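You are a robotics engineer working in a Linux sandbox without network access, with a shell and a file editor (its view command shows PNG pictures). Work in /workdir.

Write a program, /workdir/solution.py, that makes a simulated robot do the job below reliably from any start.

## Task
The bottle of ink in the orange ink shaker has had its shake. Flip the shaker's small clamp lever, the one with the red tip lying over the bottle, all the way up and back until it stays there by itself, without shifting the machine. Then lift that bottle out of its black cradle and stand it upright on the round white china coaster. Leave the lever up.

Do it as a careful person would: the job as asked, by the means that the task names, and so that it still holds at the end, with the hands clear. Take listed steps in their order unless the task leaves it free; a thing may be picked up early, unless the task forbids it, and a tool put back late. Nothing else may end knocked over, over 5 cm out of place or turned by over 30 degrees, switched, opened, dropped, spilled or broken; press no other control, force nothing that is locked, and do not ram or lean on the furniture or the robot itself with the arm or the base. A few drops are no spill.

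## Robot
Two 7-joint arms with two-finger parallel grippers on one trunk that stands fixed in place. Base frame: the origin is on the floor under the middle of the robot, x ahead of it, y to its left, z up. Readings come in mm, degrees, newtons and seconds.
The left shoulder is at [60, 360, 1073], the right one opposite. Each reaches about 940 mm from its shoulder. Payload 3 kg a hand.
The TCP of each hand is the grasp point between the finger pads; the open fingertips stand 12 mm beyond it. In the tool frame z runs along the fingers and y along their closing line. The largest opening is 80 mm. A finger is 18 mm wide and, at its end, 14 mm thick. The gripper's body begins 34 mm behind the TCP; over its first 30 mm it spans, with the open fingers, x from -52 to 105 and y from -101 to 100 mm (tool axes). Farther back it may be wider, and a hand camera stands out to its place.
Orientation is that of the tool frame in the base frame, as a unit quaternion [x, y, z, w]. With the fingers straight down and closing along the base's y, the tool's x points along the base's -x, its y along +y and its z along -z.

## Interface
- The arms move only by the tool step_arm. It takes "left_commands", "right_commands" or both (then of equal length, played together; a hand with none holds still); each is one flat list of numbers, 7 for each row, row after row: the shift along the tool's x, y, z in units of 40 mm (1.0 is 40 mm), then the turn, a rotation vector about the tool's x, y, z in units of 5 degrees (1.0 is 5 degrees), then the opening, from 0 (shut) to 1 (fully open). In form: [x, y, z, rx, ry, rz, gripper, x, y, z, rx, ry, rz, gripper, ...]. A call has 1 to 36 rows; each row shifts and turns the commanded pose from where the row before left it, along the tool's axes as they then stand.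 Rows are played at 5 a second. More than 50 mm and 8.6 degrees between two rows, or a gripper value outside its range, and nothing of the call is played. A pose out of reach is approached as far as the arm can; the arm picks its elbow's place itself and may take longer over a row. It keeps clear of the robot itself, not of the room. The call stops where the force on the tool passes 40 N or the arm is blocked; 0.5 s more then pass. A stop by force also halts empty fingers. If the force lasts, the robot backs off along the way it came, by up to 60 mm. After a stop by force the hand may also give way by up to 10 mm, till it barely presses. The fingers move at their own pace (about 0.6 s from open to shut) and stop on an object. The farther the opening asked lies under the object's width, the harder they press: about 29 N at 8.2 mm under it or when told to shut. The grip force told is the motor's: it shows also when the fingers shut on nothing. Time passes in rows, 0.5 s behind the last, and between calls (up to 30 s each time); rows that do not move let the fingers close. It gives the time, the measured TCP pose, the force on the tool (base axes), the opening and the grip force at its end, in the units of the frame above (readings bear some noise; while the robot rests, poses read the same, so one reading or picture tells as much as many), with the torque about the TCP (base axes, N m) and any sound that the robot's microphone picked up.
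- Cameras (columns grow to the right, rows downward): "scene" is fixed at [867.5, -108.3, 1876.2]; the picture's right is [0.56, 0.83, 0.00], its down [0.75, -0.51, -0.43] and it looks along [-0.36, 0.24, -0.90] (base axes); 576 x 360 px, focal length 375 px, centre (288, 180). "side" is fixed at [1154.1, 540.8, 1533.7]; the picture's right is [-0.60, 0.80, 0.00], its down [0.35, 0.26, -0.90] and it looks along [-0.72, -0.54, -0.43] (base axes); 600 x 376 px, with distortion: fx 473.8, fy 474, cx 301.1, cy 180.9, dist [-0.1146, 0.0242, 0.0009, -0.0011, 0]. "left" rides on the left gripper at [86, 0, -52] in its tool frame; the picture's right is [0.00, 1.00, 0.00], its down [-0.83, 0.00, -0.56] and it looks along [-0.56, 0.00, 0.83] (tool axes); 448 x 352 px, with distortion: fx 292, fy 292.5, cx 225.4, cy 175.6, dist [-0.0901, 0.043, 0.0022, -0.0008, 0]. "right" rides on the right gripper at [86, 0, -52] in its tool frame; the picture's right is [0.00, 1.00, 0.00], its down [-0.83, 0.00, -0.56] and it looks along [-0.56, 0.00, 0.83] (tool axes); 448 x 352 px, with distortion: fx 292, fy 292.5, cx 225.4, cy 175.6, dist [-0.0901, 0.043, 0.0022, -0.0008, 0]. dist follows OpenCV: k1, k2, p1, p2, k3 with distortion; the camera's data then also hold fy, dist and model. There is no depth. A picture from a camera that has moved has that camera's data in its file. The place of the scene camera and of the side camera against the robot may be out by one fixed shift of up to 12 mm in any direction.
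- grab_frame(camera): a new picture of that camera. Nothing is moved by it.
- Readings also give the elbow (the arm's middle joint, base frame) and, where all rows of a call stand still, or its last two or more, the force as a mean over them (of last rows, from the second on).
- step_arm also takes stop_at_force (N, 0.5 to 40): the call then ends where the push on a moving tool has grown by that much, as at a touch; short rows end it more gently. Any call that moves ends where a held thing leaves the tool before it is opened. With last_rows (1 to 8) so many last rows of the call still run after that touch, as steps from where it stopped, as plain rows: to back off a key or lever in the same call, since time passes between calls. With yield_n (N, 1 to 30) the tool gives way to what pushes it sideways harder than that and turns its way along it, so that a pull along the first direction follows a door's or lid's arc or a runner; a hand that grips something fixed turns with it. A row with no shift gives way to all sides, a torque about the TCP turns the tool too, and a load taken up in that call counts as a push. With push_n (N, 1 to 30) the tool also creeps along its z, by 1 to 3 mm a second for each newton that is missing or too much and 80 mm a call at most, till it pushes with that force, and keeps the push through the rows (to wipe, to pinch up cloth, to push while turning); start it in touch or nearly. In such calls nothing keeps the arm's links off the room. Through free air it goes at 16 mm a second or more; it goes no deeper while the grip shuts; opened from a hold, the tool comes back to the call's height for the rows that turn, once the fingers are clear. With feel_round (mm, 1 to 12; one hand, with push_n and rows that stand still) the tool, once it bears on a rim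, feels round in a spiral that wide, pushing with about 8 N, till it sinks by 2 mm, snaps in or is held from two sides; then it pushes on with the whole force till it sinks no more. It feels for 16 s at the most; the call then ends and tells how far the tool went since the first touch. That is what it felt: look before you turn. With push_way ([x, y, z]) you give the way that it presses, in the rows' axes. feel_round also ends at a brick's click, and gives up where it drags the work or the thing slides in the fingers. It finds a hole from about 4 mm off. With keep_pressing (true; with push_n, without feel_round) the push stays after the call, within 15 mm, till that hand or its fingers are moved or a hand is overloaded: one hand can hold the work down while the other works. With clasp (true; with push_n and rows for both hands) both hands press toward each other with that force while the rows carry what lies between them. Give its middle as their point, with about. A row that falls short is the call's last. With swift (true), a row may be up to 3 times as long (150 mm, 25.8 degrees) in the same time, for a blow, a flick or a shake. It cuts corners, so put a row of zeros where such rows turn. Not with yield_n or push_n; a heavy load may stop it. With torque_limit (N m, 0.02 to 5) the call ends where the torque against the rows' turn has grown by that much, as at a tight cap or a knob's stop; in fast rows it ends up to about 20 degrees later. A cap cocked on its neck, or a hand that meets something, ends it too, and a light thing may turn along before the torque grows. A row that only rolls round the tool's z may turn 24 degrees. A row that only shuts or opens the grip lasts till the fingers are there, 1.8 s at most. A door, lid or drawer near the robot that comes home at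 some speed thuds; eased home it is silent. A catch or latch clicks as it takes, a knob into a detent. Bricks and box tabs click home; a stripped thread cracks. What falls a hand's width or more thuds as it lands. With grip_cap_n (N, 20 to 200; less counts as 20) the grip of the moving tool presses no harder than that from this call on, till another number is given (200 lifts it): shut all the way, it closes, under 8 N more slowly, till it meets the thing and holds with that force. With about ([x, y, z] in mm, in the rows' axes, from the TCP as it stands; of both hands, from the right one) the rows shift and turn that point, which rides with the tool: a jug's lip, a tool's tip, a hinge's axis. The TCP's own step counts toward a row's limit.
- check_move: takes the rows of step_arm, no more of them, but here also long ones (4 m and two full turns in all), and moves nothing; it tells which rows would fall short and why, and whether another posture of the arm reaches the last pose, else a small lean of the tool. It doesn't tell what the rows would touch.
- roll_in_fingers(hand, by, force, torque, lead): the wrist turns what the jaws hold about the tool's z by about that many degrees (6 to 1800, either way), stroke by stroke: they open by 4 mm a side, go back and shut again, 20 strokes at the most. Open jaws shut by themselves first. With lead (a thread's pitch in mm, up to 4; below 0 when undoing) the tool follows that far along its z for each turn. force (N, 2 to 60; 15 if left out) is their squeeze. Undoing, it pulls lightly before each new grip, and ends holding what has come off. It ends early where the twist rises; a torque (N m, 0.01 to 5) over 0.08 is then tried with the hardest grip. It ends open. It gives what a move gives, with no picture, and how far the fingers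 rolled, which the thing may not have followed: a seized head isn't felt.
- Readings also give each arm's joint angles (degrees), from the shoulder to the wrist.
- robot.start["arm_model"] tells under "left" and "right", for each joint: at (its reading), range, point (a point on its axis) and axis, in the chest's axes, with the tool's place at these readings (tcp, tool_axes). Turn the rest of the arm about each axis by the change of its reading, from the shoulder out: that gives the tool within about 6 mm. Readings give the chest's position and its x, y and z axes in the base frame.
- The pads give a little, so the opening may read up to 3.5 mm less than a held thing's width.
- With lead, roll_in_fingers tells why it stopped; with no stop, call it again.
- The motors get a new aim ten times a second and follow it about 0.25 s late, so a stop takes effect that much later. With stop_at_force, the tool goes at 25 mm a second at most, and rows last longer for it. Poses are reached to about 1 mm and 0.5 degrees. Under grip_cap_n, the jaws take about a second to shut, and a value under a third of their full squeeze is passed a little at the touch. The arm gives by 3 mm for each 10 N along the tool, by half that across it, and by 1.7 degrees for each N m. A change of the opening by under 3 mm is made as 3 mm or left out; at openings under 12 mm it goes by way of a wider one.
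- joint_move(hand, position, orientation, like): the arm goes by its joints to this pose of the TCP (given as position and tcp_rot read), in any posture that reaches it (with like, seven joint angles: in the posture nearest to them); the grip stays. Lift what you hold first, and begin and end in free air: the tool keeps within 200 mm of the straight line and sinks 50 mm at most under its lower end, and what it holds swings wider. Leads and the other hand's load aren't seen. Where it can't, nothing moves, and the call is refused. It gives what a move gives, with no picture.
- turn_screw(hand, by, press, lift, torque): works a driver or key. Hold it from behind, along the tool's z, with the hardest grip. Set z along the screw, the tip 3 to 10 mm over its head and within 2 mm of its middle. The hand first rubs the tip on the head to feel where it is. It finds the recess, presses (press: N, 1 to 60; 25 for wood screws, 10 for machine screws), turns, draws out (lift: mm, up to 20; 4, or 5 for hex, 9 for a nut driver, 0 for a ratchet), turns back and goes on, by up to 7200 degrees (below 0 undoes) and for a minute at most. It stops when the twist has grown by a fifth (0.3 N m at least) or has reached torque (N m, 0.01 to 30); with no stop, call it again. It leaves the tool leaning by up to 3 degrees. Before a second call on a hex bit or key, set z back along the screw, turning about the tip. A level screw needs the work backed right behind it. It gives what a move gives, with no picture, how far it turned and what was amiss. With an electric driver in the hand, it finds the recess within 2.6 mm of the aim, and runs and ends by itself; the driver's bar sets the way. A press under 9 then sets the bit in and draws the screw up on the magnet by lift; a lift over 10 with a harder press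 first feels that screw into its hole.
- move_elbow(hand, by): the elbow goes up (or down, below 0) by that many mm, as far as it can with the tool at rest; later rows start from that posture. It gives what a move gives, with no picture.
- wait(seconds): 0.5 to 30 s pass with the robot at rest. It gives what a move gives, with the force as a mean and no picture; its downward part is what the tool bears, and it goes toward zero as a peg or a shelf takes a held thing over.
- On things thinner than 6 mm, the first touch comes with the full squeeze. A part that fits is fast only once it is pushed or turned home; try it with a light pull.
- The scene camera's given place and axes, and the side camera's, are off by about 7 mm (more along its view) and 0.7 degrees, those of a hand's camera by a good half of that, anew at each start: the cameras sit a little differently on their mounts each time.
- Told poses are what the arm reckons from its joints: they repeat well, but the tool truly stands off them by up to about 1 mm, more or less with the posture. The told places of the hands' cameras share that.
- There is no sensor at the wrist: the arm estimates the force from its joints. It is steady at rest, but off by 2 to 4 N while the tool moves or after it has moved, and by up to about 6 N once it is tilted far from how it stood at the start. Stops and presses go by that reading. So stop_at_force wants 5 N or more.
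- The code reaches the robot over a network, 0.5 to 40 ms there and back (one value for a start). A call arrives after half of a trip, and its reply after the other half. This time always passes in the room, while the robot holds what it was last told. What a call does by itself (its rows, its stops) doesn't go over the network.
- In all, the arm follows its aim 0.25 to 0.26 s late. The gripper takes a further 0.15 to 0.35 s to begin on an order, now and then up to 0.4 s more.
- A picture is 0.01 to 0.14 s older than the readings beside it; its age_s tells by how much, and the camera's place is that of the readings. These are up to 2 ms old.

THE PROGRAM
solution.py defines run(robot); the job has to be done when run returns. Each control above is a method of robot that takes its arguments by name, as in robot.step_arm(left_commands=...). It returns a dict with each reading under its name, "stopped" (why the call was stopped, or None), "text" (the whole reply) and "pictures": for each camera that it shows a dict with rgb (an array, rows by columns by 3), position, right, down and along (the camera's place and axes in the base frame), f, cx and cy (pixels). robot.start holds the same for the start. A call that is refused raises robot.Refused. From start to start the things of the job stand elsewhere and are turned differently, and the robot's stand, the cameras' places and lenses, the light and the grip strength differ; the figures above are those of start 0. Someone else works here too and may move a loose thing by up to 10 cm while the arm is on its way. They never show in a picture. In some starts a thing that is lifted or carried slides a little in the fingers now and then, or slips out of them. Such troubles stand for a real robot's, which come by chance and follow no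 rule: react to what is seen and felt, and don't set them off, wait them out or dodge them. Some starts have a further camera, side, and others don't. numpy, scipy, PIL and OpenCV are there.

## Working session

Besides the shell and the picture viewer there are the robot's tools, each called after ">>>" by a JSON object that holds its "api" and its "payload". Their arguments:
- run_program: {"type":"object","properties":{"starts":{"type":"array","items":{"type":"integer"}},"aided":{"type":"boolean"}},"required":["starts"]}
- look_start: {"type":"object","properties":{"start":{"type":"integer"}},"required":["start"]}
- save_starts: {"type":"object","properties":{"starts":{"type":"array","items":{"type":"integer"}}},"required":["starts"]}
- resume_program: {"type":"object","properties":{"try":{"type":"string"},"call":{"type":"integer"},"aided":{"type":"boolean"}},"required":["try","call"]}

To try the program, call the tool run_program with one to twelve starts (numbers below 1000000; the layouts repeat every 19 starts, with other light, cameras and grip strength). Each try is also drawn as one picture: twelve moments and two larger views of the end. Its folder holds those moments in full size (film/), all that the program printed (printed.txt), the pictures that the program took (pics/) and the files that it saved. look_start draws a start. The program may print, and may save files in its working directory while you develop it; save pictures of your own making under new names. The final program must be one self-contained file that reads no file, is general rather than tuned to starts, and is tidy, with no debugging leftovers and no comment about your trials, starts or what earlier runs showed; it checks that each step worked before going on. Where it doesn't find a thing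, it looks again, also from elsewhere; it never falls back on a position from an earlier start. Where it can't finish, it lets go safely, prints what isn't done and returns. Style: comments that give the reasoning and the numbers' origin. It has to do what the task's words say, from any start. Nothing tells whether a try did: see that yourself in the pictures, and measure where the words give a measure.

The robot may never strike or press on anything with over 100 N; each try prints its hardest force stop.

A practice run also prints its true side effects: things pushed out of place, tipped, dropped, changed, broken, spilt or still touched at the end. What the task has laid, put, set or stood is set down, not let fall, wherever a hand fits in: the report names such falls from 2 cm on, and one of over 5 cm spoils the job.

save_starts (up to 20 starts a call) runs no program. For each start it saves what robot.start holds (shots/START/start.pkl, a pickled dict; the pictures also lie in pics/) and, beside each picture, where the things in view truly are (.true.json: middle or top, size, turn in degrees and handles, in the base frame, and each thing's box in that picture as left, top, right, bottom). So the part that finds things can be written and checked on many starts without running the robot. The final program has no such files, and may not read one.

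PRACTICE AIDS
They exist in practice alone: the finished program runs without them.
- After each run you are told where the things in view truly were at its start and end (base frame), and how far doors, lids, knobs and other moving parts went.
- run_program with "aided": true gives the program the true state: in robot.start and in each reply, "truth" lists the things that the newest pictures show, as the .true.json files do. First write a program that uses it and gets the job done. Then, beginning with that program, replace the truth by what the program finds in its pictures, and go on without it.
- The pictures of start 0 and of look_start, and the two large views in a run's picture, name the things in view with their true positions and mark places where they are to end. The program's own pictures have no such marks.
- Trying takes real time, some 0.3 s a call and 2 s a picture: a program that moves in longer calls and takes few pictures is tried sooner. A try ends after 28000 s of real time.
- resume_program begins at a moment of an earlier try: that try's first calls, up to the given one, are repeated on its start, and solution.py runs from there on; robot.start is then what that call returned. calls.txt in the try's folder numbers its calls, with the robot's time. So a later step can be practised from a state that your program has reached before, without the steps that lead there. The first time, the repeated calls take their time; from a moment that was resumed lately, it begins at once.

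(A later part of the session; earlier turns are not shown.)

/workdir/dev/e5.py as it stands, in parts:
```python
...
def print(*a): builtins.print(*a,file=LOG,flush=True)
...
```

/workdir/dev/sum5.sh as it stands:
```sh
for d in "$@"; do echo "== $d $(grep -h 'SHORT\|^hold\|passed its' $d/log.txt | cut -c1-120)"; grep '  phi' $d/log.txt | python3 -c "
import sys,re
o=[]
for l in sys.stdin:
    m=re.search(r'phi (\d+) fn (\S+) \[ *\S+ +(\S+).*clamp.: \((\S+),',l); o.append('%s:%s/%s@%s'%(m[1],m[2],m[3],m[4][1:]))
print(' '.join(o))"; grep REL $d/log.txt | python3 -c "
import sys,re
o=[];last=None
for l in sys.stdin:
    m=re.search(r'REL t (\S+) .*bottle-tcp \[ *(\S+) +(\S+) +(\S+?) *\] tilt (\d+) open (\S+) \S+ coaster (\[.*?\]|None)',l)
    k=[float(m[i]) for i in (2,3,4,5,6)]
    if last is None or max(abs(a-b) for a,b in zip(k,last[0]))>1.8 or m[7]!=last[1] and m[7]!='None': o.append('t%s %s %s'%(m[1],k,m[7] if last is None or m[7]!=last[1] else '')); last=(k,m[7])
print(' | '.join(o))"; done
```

```bash
cd /workdir; bash dev/sum5.sh runs/009_* | sed 's/\.0\b//g'
```

```text
== runs/009_start10 hold [725.7  76.7 978.7] [3.2, -1.8, 26.9] []
5:8.9/-1.1@7.8 20:5.6/-1.@22.3 45:7.8/-0.7@43.9 75:8.2/-0.2@74.1 92:6.6/0.@91.7 96:8.2/-1.1@95.5 98:7.9/0.5@97.5 100:8.1/0.5@99.8 101:8.5/0.1@100 102:12.6/0.7@100
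t56.4 [0.8, 0.4, -6.7, 0, 36.7] [719, -136, 884] | t77 [0.2, -0.1, -7.1, 0, 69.7]  | t79 [45.5, -25.5, -80.5, 0, 69.7] 
== runs/009_start11 hold [675.7  76.7 978.7] [0.1, 0.1, 28.7] []
5:19.7/-1.1@4.8 20:17.7/-0.5@18.8 45:17.2/0.4@41.7 75:19/-3.2@70.1 92:18.5/0.4@87.3 96:19.5/-0.8@90.9 98:18.7/-3.4@93.1 100:19/-2.2@95 101:17.6/-0.3@96 102:19.3/-2.4@97 103:19.7/-3.5@97.9 104:19.5/-2.8@98.8 105:19/-1.8@99.8 106:21.3/-1.8@100 107:25.3/-1.9@100
t61.2 [0.6, 0.1, -7.4, 0, 36.5] [712, -58, 884] | t79.5 [0.7, 0.6, -8.3, 0, 70.5]  | t81.6 [46.9, -24, -82, 0, 70.5] 
== runs/009_start13 hold [675.7  27.5 979. ] [-2.9, 0.4, 27.3] []
5:10.3/-1.5@7.8 20:7.7/0.3@22.6 45:9.4/-0.1@43.8 75:11.9/0.2@73.4 92:10.3/0.5@90.7 96:10.8/0.6@94.2 98:10.2/-0.5@96.2 100:10.6/-0.1@98.2 101:10.2/-0.1@99.2 102:10.7/-0.1@100 103:12.4/0.2@100 104:15.7/1.1@100
t55.4 [1.2, -0.1, -6.1, 0, 36.7] [596, -167, 884] | t74.6 [1.3, -0.3, -6.3, 0, 69.7]  | t76.5 [43.1, -30.4, -79.9, 0, 69.7] 
== runs/009_start14 hold [675.4  77.2 979.1] [-1, -1.9, 28.3] []
5:11.6/0.7@8 20:8/-0.2@22.5 45:8.4/-1.3@44.2 75:6.8/-1.1@73.5 92:6.5/0.1@90.4 96:7.4/0.4@94.7 98:7.2/1.1@96.5 100:7.2/-0.3@98.6 101:6.9/0.1@99.4 102:9.1/0.2@100 103:11.7/0.3@100
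t55.6 [0.6, -0.4, -7.6, 0, 36.5] [582, -114, 884] | t74.7 [0.9, -0.1, -7.6, 0, 70.4]  | t76.6 [43.9, -29.1, -81.8, 0, 70.4] 
== runs/009_start15 hold [675.6  76.9 979.3] [-0.2, 0.7, 27.4] []
5:20.6/-0.5@3.7 20:19.2/-1.2@18.1 45:20.4/1.@40.7 75:21.8/-1.@69.6 92:21.3/-0.4@86.5 96:20.6/-0.2@90.4 98:20/-0.3@92.2 100:21/-2.5@94.1 101:21.3/-1.2@95.4 102:20.5/-0.8@96.1 103:21/-0.2@97.2 104:21.5/-0.4@98 105:22.1/-0.8@99.1 106:22.3/-0.8@100 107:25/0.1@100
t60.7 [0.2, 0.1, -7.2, 0, 36.9] [651, -143, 884] | t80.1 [-0.3, -0.4, -7.2, 0, 69.5]  | t82 [43, -27.6, -80.8, 0, 69.5] 
== runs/009_start16 hold [676.1 127.2 978.9] [0.3, 2.2, 27] []
5:11.1/2.5@8.4 20:9.8/1.@22.6 45:8.6/0.4@44.3 75:8.2/0.4@73.8 92:7.3/-0.2@91 96:8.2/0.2@95 98:7.3/-0.2@97.4 100:6.9/-0.8@99.4 101:7.5/-1.3@100 102:10.9/-1.8@100 103:13.7/-1.2@100
t56.9 [0.3, -0.6, -7.5, 0, 36.7] [654, -37, 884] | t74.7 [0.2, -0.9, -7.4, 0, 69.7]  | t76.7 [47, -24.9, -80.6, 0, 69.7] 
== runs/009_start17 hold [725.8  26.9 979.1] [2, -0.8, 29.5] []
5:9.6/0.2@8.5 20:6.7/-0.2@22.8 45:7.1/-0.2@44.9 75:8.1/-1.6@74.5 92:7/-0.2@91.5 96:7.7/0.6@95.4 98:7.3/0.1@97.1 100:7.6/-0.1@99.1 101:7.4/-0.4@100 102:10.6/-0.@100 103:13/0.8@100
t57.6 [0.4, 0, -6.6, 0, 36.8] [748, -78, 884] | t74.4 [0.2, 0.1, -15.1, 0, 69.7]  | t76.5 [46.8, -23.3, -88.4, 0, 69.7] 
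== runs/009_start4 hold [676.   76.7 979.9] [-0.7, 0.5, 27.4] []
5:20.2/1.@4.7 20:18/0.3@19.1 45:16.4/1.9@41.2 75:18.6/-0.3@70 92:19.7/0.1@87.3 96:18.6/-0.2@91.4 98:18.4/-0.1@93.3 100:17.1/-0.8@95.2 101:17.5/-0.6@95.8 102:17.7/-0.6@97.2 103:18/-0.3@97.8 104:18/-0.5@98.9 105:17.7/0.4@99.7 106:21.8/0.@100 107:23.7/0.1@100
t60.9 [0.5, -0.2, -6.3, 0, 36.7] [600, -46, 884] | t79.1 [0.9, -0.5, -6.5, 0, 69.8]  | t81 [45.9, -26.2, -79.9, 0, 69.8] 
== runs/009_start5 hold [675.9  77.  979.4] [1.3, -2.2, 28.5] []
5:15/1.2@7.2 20:10.7/1.6@21.2 45:11.9/2.7@42.9 75:13.1/0.2@72.2 92:13.3/1.5@89.1 96:13.2/1.6@93 98:12.6/1.2@95 100:12.6/0.6@97.2 101:12.5/1.1@98 102:13.7/1.3@98.8 103:14.1/1.7@100 104:15.5/1.7@100 105:18/2.1@100
t60.8 [-0.2, -1.6, -6.9, 0, 36.7] [686, -188, 884] | t80.7 [-0.5, -0.8, -6.8, 0, 69.7]  | t82.8 [43.1, -29.1, -80.2, 0, 69.7] 
== runs/009_start6 hold [675.7  75.9 979.2] [0.7, 1.4, 27.8] []
5:19.2/0.7@6.1 20:15.5/0.3@20.3 45:14.2/0.4@42.3 75:16.2/-0.5@71.5 92:15.1/-0.2@88 96:15.3/-0.7@92.2 98:15.6/-0.4@93.5 100:14.5/-0.1@95.6 101:14.9/0.@96.8 102:14.8/0.1@97.6 103:14.4/0.5@98.8 104:15.2/0.4@99.4 105:15.9/0.7@100 106:19.3/0.6@100 107:23.8/0.2@100
t61.3 [-0.1, -0.7, -7.9, 0, 36.8] [591, -107, 884] | t62.9 [-2, 0, -42.4, 1, 21.2]  | t65.7 [7.3, 14.9, -43.1, 31, 24.2]  | t66.8 [17, 34.6, -62.6, 90, 0]  | t68.3 [50.5, 88.3, -62.4, 90, 0]  | t69.6 [74.6, 128.1, -61.2, 90, 0]  | t70.9 [99.1, 167.7, -62.4, 90, 0]  | t72.2 [123, 206.9, -61.2, 90, 0]  | t74.3 [123.3, 207.7, 35.1, 90, 0]  | t75.4 [122.9, 207.3, 60.7, 90, 0]  | t76.7 [122.9, 207.3, 60.5, 90, 70.2]  | t78.6 [165.8, 179.4, -13, 90, 70.2] 
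== runs/009_start7 hold [676.   76.8 979.2] [-3.4, 2.6, 28.6] []
5:20/0.5@5.5 20:17.3/0.8@19.9 45:15.9/0.7@41.7 75:18.4/-0.7@70.8 92:16.8/0.2@87.1 96:17.2/0.@91.1 98:17.7/0.6@93.3 100:17.4/0.9@95.1 101:17.3/1.3@95.8 102:17.5/1.3@96.8 103:17.8/0.9@97.7 104:17.7/0.2@98.8 105:17.9/-0.1@99.6 106:19.4/0.1@100 107:25/0.9@100
t61.3 [-0.1, -0.2, -7.4, 0, 36.8] [633, -80, 884] | t80.2 [-0.5, -0.2, -7.5, 0, 69.8]  | t82.2 [45.1, -26.6, -80.7, 0, 69.8] 
== runs/009_start9 hold [676.1  77.1 979. ] [0.1, 0, 29.4] []
5:18.6/1.6@6.8 20:14.4/2.2@20.7 45:15/1.1@42.5 75:15.3/0.5@71.4 92:14.2/0.1@88.2 96:16.1/-0.2@92.3 98:15.9/-0.7@94.3 100:14.9/-1.3@96.2 101:14.4/1.5@97.6 102:14.9/1.4@98.1 103:14.9/0.4@99.2 104:15.4/-0.@99.9 105:18.4/0.9@100 106:20.1/-0.6@100
t60.1 [-0.5, -0.3, -7.4, 0, 36.6] [660, -195, 884] | t79.8 [-0.2, 1, -7.4, 0, 69.6]  | t81.8 [42.8, -28.4, -81.2, 0, 69.6] 
```

```bash
cd /workdir; ls; ls dev runs v | head -150; cat dev/base.py; cat dev/e5.py; cat dev/shots.py; cat dev/sheet.py; cat dev/sum5.sh; cat tab.py
```

```text
dev
pics
runs
shots
solution.py
start0
tab.py
v
dev:
base.py
e1.py
e2.py
e3.py
e4.py
e5.py
e6.py
sheet.py
shots.py
sum5.sh

runs:
002_start0
003_start0
004_start0
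005_start0
005_start1
005_start12
005_start2
005_start3
005_start8
006_start1
006_start10
006_start11
006_start12
006_start13
006_start14
006_start15
006_start4
006_start5
006_start6
006_start7
006_start9
007_start3
008_start1
008_start2
009_start10
009_start11
009_start13
009_start14
009_start15
009_start16
009_start17
009_start4
009_start5
009_start6
009_start7
009_start9

v:
a.png
left0.png
left1.png
right0.png
right1.png
scene0.png
scene1.png
sidez.png
import numpy as np, cv2, pickle
from scipy.spatial.transform import Rotation as Rot

def tool_rot(tilt, yaw=0.0):
    return Rot.from_euler('z', yaw, degrees=True) * Rot.from_euler('y', 180 - tilt, degrees=True)

class Arm:
    def __init__(s, robot, side):
        s.robot, s.side = robot, side
        s.take(robot.start); s.sync(); s.grip = s.opening/80 if s.opening<79 else 1.0
    def sync(s): s.cp, s.cR = s.p, s.R
    def take(s, r):
        s.r = r
        s.p = np.array(r[s.side+'_position'], float); s.R = Rot.from_quat(r[s.side+'_tcp_rot'])
        s.f = np.array(r.get(s.side+'_mean force', r[s.side+'_force']), float); s.opening = r[s.side+'_opening']
    def rows(s, poses, mm, deg):
        p, R, out = s.cp, s.cR, []
        for q, Q in poses:
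            q = np.array(q, float)
            rv = (R.inv()*Q).as_rotvec()
            n = max(1, int(np.ceil(max(np.linalg.norm(q-p)/mm, np.degrees(np.linalg.norm(rv))/deg))))
            for i in range(n):
                Ri = R*Rot.from_rotvec(rv*i/n)
                out.append([*(Ri.inv().apply((q-p)/n)/40), *(np.degrees(rv)/n/5), s.grip])
            p, R = q, Q
        return out
    def go(s, poses, mm=30, deg=6, still=0, quiet=False, **kw):
        rows = s.rows(poses, mm, deg) + [[0,0,0,0,0,0,s.grip]]*still
        s.cp, s.cR = np.array(poses[-1][0],float), poses[-1][1]
        for i in range(0, len(rows), 36):
            r = s.robot.step_arm(**{s.side+'_commands': [float(x) for row in rows[i:i+36] for x in row]}, **kw)
            s.take(r)
            if r['stopped']: s.sync(); break
            if 'out of reach' in r['text']: print('SHORT', extra(r)); raise SystemExit
        if not quiet: print(s.side, 't', r['t'], 'aim', np.round(poses[-1][0],1), 'at', s.p, 'F', s.f, 'open', s.opening, r['stopped'], extra(r), np.round(r[s.side+'_joint angles']))
        return r
    def set_grip(s, mm, n=1, **kw):
        s.grip = mm/80
        r = s.robot.step_arm(**{s.side+'_commands': [0,0,0,0,0,0,s.grip]*n}, **kw); s.take(r)
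        print(s.side, 'grip', mm, 'open', s.opening, r[s.side+'_gripper_force'], 'F', s.f, s.p, extra(r))
        return r
def truth(r):
    return {t['name']: t for t in r['truth']} if isinstance(r['truth'], list) else r['truth']
def extra(r):
    return [l for l in r['text'].split('\n') if not l.startswith(('left_','right_','chest','t:','left joints','right joints'))]
def short(r):
    T = truth(r)
    return {k[-7:]:(v.get('now',v.get('tilt')),v['centre']) for k,v in T.items() if k in('ink shaker clamp','ink shaker','red ink bottle')}
import builtins
LOG=open('log.txt','w')
def print(*a): builtins.print(*a,file=LOG,flush=True)
def run(robot):
    L, R = Arm(robot,'left'), Arm(robot,'right')
    shots=[]
    def shot(name, cam):
        g=robot.grab_frame(camera=cam); a=L if cam!='right' else R
        shots.append(dict(name=name,cam=cam,pic=g['pictures'][cam],truth=truth(g),p=a.p,q=a.R.as_quat(),opening=a.opening)); return g
    def rel(r):
        T=truth(r); b=T.get('red ink bottle')
        if b: print('   REL t',r['t'],'tcp',L.p,'bottle-tcp',np.round(np.array(b['centre'])-L.p,1),'tilt',b['tilt'],'open',L.opening,r['left_gripper_force'],'coaster',T.get('china coaster',{}).get('centre'),r['stopped'],extra(r))
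    T = truth(robot.start); P = np.array(T['ink shaker clamp']['pivot'])
    B = np.array([P[0]-40, P[1], 965.]); O=B-(0,0,85)
    L.go([(O+(-130,0,330),tool_rot(0))],still=1); shot('V1','left')
    L.set_grip(0); shot('V1c','left'); L.grip=1
    Q = tool_rot(48)*Rot.from_euler('x',28,degrees=True)
    L.go([(O+(-100,25,205),Q)],still=1); shot('V2','left')
    L.set_grip(0); shot('V2c','left')
    QR = tool_rot(57,90)
    hold = B+(-62,-48,0) - QR.apply([9,0,12])
    R.go([(hold+(-30,-160,200), tool_rot(30,55))],still=1); shot('R1','right')
    R.grip=0
    R.go([(hold+(0,-60,50), QR)],still=2); shot('R2','right')
    R.go([(hold+(0,0,10), QR)],mm=15)
    R.go([(hold+(0,0,-12), QR)],mm=2,stop_at_force=10)
    def tcp(phi, r=88):
        a = np.radians(phi)
        C = P + r*np.array([-np.cos(a),0,np.sin(a)]) - 6*np.array([np.sin(a),0,np.cos(a)])
        return C - Q.apply([-8,7,12])
    r = robot.step_arm(right_commands=[0,0,0,0,0,0,0]*6, push_n=28, keep_pressing=True, push_way=list(QR.inv().apply([0,0,-1.])))
    R.take(r); print('hold', R.p, r['right_force'], extra(r))
    shot('V3','left')
    L.go([(tcp(-10)+(-35,10,0), Q),(tcp(-10), Q)], mm=8); f0=L.f; last=-10; fs=[]
    for phi in [5,20,45,75,92,96,98,100,101,102,103,104,105,106,107,108,109,110]:
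        r = L.go([(tcp(a), Q) for a in np.arange(last+1,phi+1,1)[::-3][::-1]], mm=5, still=2, quiet=True); last=phi
        a=np.radians(phi); fn=-(L.f-f0)@np.array([np.sin(a),0,np.cos(a)])
        print('   phi', phi, 'fn %.1f'%fn, np.round(L.f-f0,1), np.round(L.p-L.cp,1), short(r), r['right_force'], extra(r), r['stopped'])
        if phi>=97 and fn>np.median(fs[-4:])+4 or r['stopped']: break
        if phi<=98: fs.append(fn)
    r=L.go([(L.p+(-70,25,15), Q)], mm=12,still=1); shot('up','left')
    R.take(L.r); R.sync(); R.go([(R.p+(0,-10,55),QR)]); R.sync(); R.grip=1
    R.go([(hold+(-50,-150,150), tool_rot(40,60)), ((430,-400,1250), tool_rot(0,30))],still=1); shot('Rpark','right')
    G = tool_rot(35,0)
    g = B+(0,0,56)
    L.grip=70/80
    L.go([(g+G.apply([0,0,-110]), G)],still=1); shot('pre','left')
    L.go([(g, G)], mm=10,still=1); shot('at','left')
    r=L.set_grip(0); rel(r); shot('held0','left')
    for dz in (42,62):
        r=L.go([(g+(0,0,dz), G)], mm=6,quiet=True); rel(r)
    shot('held1','left'); r=shot('scene','scene')
    C = np.array(truth(r).get('china coaster',T['china coaster'])['centre'])
    yaw = np.degrees(np.arctan2(C[1]-360, C[0]-60))*0.8
    top = np.array([C[0],C[1],g[2]+62]); a=L.cp
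    for k in range(1,7):
        r=L.go([(a+(top-a)*k/6,tool_rot(35,yaw*k/6))],mm=15,quiet=True); rel(r)
    G2 = tool_rot(35,yaw)
    r=L.go([((C[0],C[1],888+48+50),G2)], mm=15,still=1); rel(r); shot('held2','left'); shot('Rpark2','right'); r=shot('scene2','scene')
    C = np.array(truth(r).get('china coaster',T['china coaster'])['centre'])
    r=L.go([((C[0],C[1],888+48+25),G2)], mm=15,still=1); rel(r); shot('held3','left')
    if L.opening>10:
        r=L.go([((C[0],C[1],888+44),G2)], mm=2, stop_at_force=6); rel(r); shot('down','left')
    r=L.set_grip(70); rel(r)
    r=L.go([(L.p+G2.apply([0,0,-90]),G2)], mm=15,still=1); rel(r); shot('end','left'); shot('scene3','scene')
    pickle.dump(shots,open('shots.pkl','wb'))
import sys,pickle,cv2,numpy as np
out,cols,scale=sys.argv[1],int(sys.argv[2]),float(sys.argv[3]); names=sys.argv[4].split(',')
ims=[]
for d in sys.argv[5:]:
    for s in pickle.load(open(d+'/shots.pkl','rb')):
        if s['name'] in names or names==['all']:
            im=cv2.resize(s['pic']['rgb'][...,::-1],(int(448*scale),int(352*scale)),interpolation=cv2.INTER_CUBIC); cv2.putText(im,d.split('/')[-1]+' '+s['name'],(5,15),0,0.45,(0,255,0),1); ims.append(im)
while len(ims)%cols: ims.append(ims[0]*0)
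cv2.imwrite(out,np.vstack([np.hstack(ims[i:i+cols]) for i in range(0,len(ims),cols)]))
import sys,cv2,numpy as np
out,cols,scale=sys.argv[1],int(sys.argv[2]),float(sys.argv[3])
ims=[]
for f in sys.argv[4:]:
    im=cv2.imread(f); im=cv2.resize(im,None,fx=scale,fy=scale,interpolation=cv2.INTER_CUBIC)
    cv2.putText(im,'/'.join(f.split('/')[-3::2]),(5,15),0,0.45,(0,255,0),1); ims.append(im)
H=max(i.shape[0] for i in ims);W=max(i.shape[1] for i in ims)
ims=[cv2.copyMakeBorder(i,0,H-i.shape[0],0,W-i.shape[1],cv2.BORDER_CONSTANT) for i in ims]
while len(ims)%cols: ims.append(ims[0]*0)
cv2.imwrite(out,np.vstack([np.hstack(ims[i:i+cols]) for i in range(0,len(ims),cols)]))
for d in "$@"; do echo "== $d $(grep -h 'SHORT\|^hold\|passed its' $d/log.txt | cut -c1-120)"; grep '  phi' $d/log.txt | python3 -c "
import sys,re
o=[]
for l in sys.stdin:
    m=re.search(r'phi (\d+) fn (\S+) \[ *\S+ +(\S+).*clamp.: \((\S+),',l); o.append('%s:%s/%s@%s'%(m[1],m[2],m[3],m[4][1:]))
print(' '.join(o))"; grep REL $d/log.txt | python3 -c "
import sys,re
o=[];last=None
for l in sys.stdin:
    m=re.search(r'REL t (\S+) .*bottle-tcp \[ *(\S+) +(\S+) +(\S+?) *\] tilt (\d+) open (\S+) \S+ coaster (\[.*?\]|None)',l)
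    k=[float(m[i]) for i in (2,3,4,5,6)]
    if last is None or max(abs(a-b) for a,b in zip(k,last[0]))>1.8 or m[7]!=last[1] and m[7]!='None': o.append('t%s %s %s'%(m[1],k,m[7] if last is None or m[7]!=last[1] else '')); last=(k,m[7])
print(' | '.join(o))"; done
import json,glob,pickle,numpy as np,sys
for s in map(int,sys.argv[1:]):
    st=pickle.load(open(f'shots/{s}/start.pkl','rb'))
    T={}; seen={}
    for f in sorted(glob.glob(f'shots/{s}/pics/*.true.json')):
        cam=f.split('_')[-1].split('.')[0]
        for t in json.load(open(f))['things']:
            T[t['name']]=t; seen.setdefault(t['name'],[]).append(cam[:2])
    print('---',s,list(st['pictures']),'L',st['left_position'],'R',st['right_position'],st['chest position'], st['pictures']['scene']['position'])
    for n,t in T.items():
        print('   ',n,{k:v for k,v in t.items() if k not in('name','box','moves','tilt')},seen[n])
```

```bash
cd /workdir; python3 dev/shots.py v/a.png 5 0.8 all runs/009_start4; python3 tab.py 0 5 | cut -c1-330; python3 dev/sheet.py v/b.png 3 1.0 shots/{0,3,7}/pics/000_scene.png shots/{0,3,7}/pics/000_left.png shots/{0,3,7}/pics/000_right.png
```

```text
--- 0 ['scene', 'right', 'left', 'side'] L [480.9, 327.0, 1349.9] R [467.4, -129.2, 1374.4] [0.1, -0.1, 1073.0] [ 867.5 -108.3 1876.2]
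    ink shaker clamp {'centre': [718.0, 130.0, 1065.0], 'handles': [[691.0, 130.0, 1067.0]], 'axis': [0.0, -1.0, 0.0], 'pivot': [776.0, 130.0, 1063.0], 'now': -2.5, 'shut_open': [-100.0, 0.0]} ['le', 'ri', 'sc', 'si']
    red ink bottle {'centre': [736.0, 130.0, 1014.0], 'size': [37.0, 37.0, 82.0], 'yaw': 90.0, 'foot_top_z': [973.0, 1055.0]} ['le', 'ri', 'sc', 'si']
    china coaster {'centre': [703.0, -87.0, 884.0], 'size': [87.0, 87.0, 8.0], 'yaw': 110.0, 'foot_top_z': [880.0, 888.0]} ['le', 'ri', 'sc', 'si']
--- 5 ['scene', 'right', 'left', 'side'] L [408.2, 263.2, 1354.1] R [450.9, -178.9, 1372.8] [0.0, 0.0, 1073.1] [ 897.2  -80.4 1887.9]
    ink shaker clamp {'centre': [718.0, 130.0, 1065.0], 'handles': [[691.0, 130.0, 1067.0]], 'axis': [0.0, -1.0, 0.0], 'pivot': [776.0, 130.0, 1063.0], 'now': -2.5, 'shut_open': [-100.0, 0.0]} ['le', 'ri', 'sc', 'si']
    red ink bottle {'centre': [736.0, 130.0, 1014.0], 'size': [37.0, 37.0, 82.0], 'yaw': 90.0, 'foot_top_z': [973.0, 1055.0]} ['le', 'ri', 'sc', 'si']
    china coaster {'centre': [686.0, -188.0, 884.0], 'size': [87.0, 87.0, 8.0], 'yaw': 84.0, 'foot_top_z': [880.0, 888.0]} ['le', 'ri', 'sc', 'si']
```

View /workdir/v/a.png

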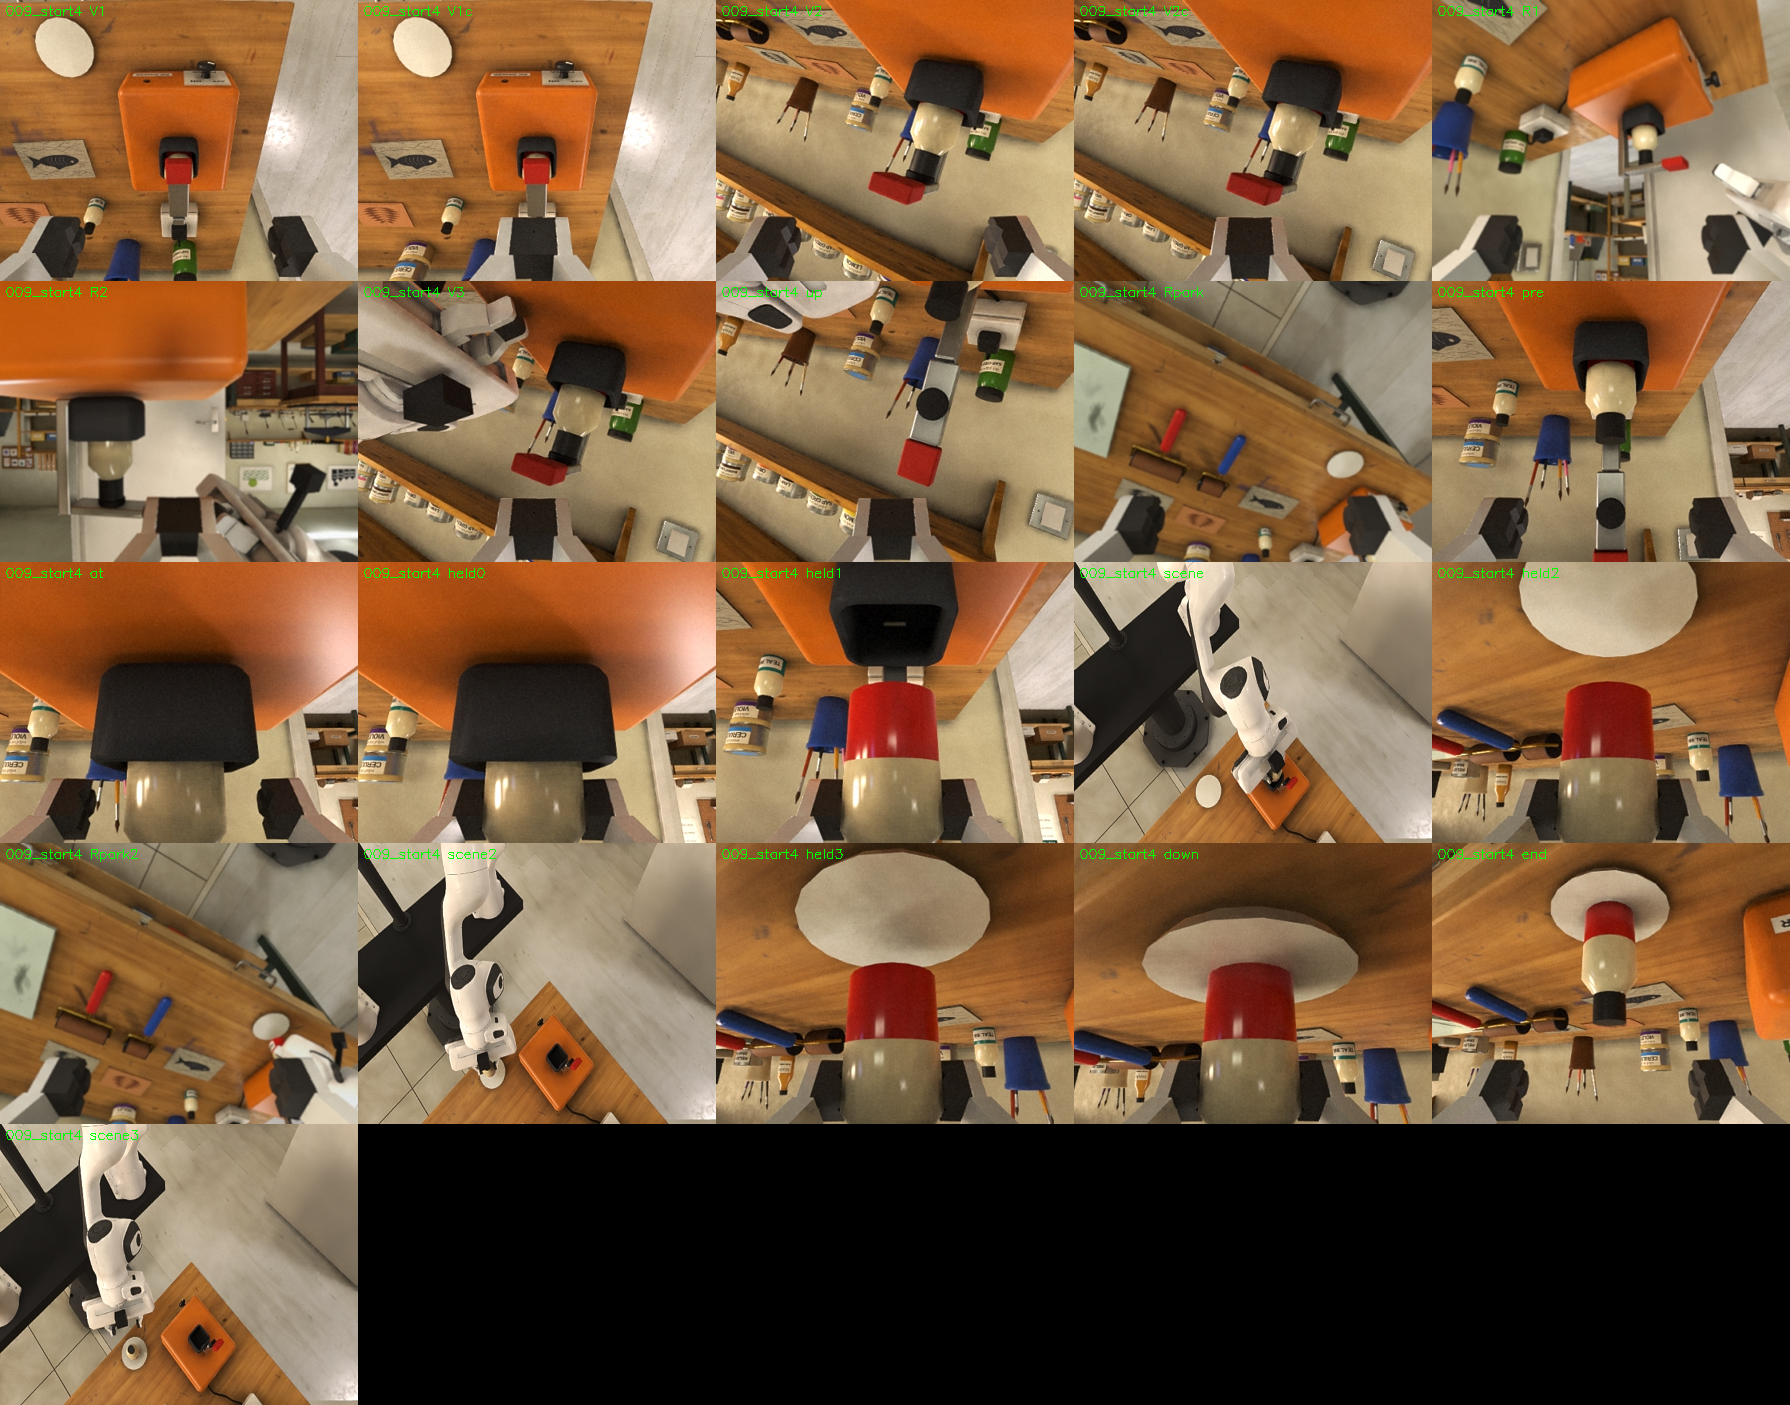

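View /workdir/v/b.png

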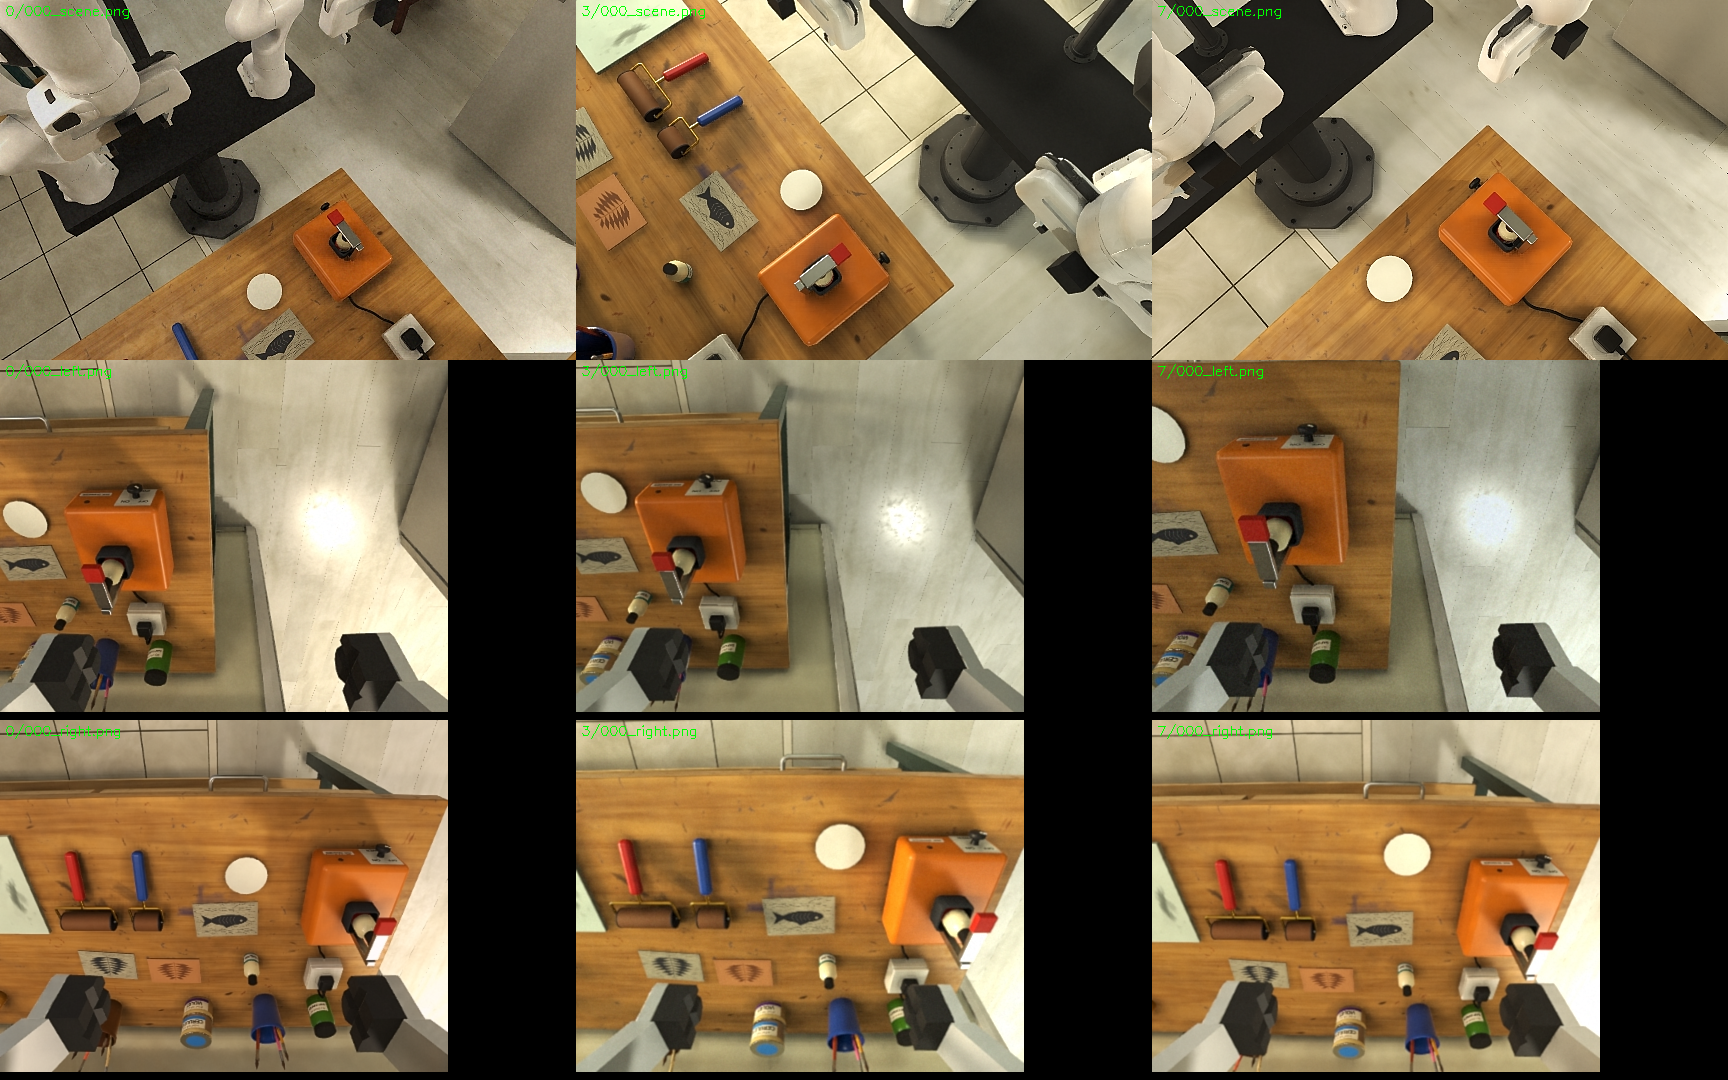

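```bash
cd /workdir; cat > dev/col.py <<'E'
import pickle,glob,cv2,numpy as np,sys
name=sys.argv[1]
ims=[]
for d in sorted(glob.glob('runs/00[89]_*'))[:14]:
    for s in pickle.load(open(d+'/shots.pkl','rb')):
        if s['name']==name:
            rgb=cv2.GaussianBlur(s['pic']['rgb'].astype(np.float32),(0,0),0.7); R,G,B=np.moveaxis(rgb,2,0)
            sc=(R-2*G+B)/(R+15)
            v=cv2.applyColorMap(np.clip((sc+0.3)/1.2*255,0,255).astype(np.uint8),cv2.COLORMAP_TURBO)
            sc2=(R-G)/(R+15)
            v2=cv2.applyColorMap(np.clip((sc2)/0.9*255,0,255).astype(np.uint8),cv2.COLORMAP_TURBO)
            ims.append(cv2.resize(np.hstack([s['pic']['rgb'][...,::-1],v,v2]),None,fx=.48,fy=.48,interpolation=cv2.INTER_AREA))
while len(ims)%3: ims.append(ims[0]*0)
cv2.imwrite('v/a.png',np.vstack([np.hstack(ims[i:i+3]) for i in range(0,len(ims),3)]))
print({k:v for k,v in s['pic'].items() if k!='rgb'})
E
python3 dev/col.py V1
python3 - <<'E'
import json,glob,numpy as np
for s in range(19):
    T={}
    for f in sorted(glob.glob(f'/workdir/shots/{s}/pics/*.true.json')):
        for t in json.load(open(f))['things']: T[t['name']]=t
    O=np.array(T['red ink bottle']['centre']); C=np.array(T['china coaster']['centre'])
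    print(s,O[:2],C[:2],(C-O)[:2],end=' | ')
E
```

```text
{'position': array([ 832.6,   46.9, 1936.1]), 'right': array([0.126, 0.992, 0.   ]), 'down': array([ 0.9442, -0.1199, -0.3067]), 'along': array([-0.3042,  0.0386, -0.9518]), 'f': 494.5, 'cx': 288.0, 'cy': 180.0, 'age_s': 0.064}
0 [736. 130.] [703. -87.] [ -33. -217.] | 1 [736. 130.] [ 568. -285.] [-168. -415.] | 2 [786.  80.] [ 664. -121.] [-122. -201.] | 3 [736.  80.] [ 662. -106.] [ -74. -186.] | 4 [736. 130.] [600. -46.] [-136. -176.] | 5 [736. 130.] [ 686. -188.] [ -50. -318.] | 6 [736. 130.] [ 591. -107.] [-145. -237.] | 7 [736. 130.] [633. -80.] [-103. -210.] | 8 [736. 180.] [613. -84.] [-123. -264.] | 9 [736. 130.] [ 660. -195.] [ -76. -325.] | 10 [786. 130.] [ 719. -136.] [ -67. -266.] | 11 [736. 130.] [712. -58.] [ -24. -188.] | 12 [786. 180.] [759. -90.] [ -27. -270.] | 13 [736.  80.] [ 596. -167.] [-140. -247.] | 14 [736. 130.] [ 582. -114.] [-154. -244.] | 15 [736. 130.] [ 651. -143.] [ -85. -273.] | 16 [736. 180.] [654. -37.] [ -82. -217.] | 17 [786.  80.] [748. -78.] [ -38. -158.] | 18 [736. 130.] [ 591. -113.] [-145. -243.] | 
```

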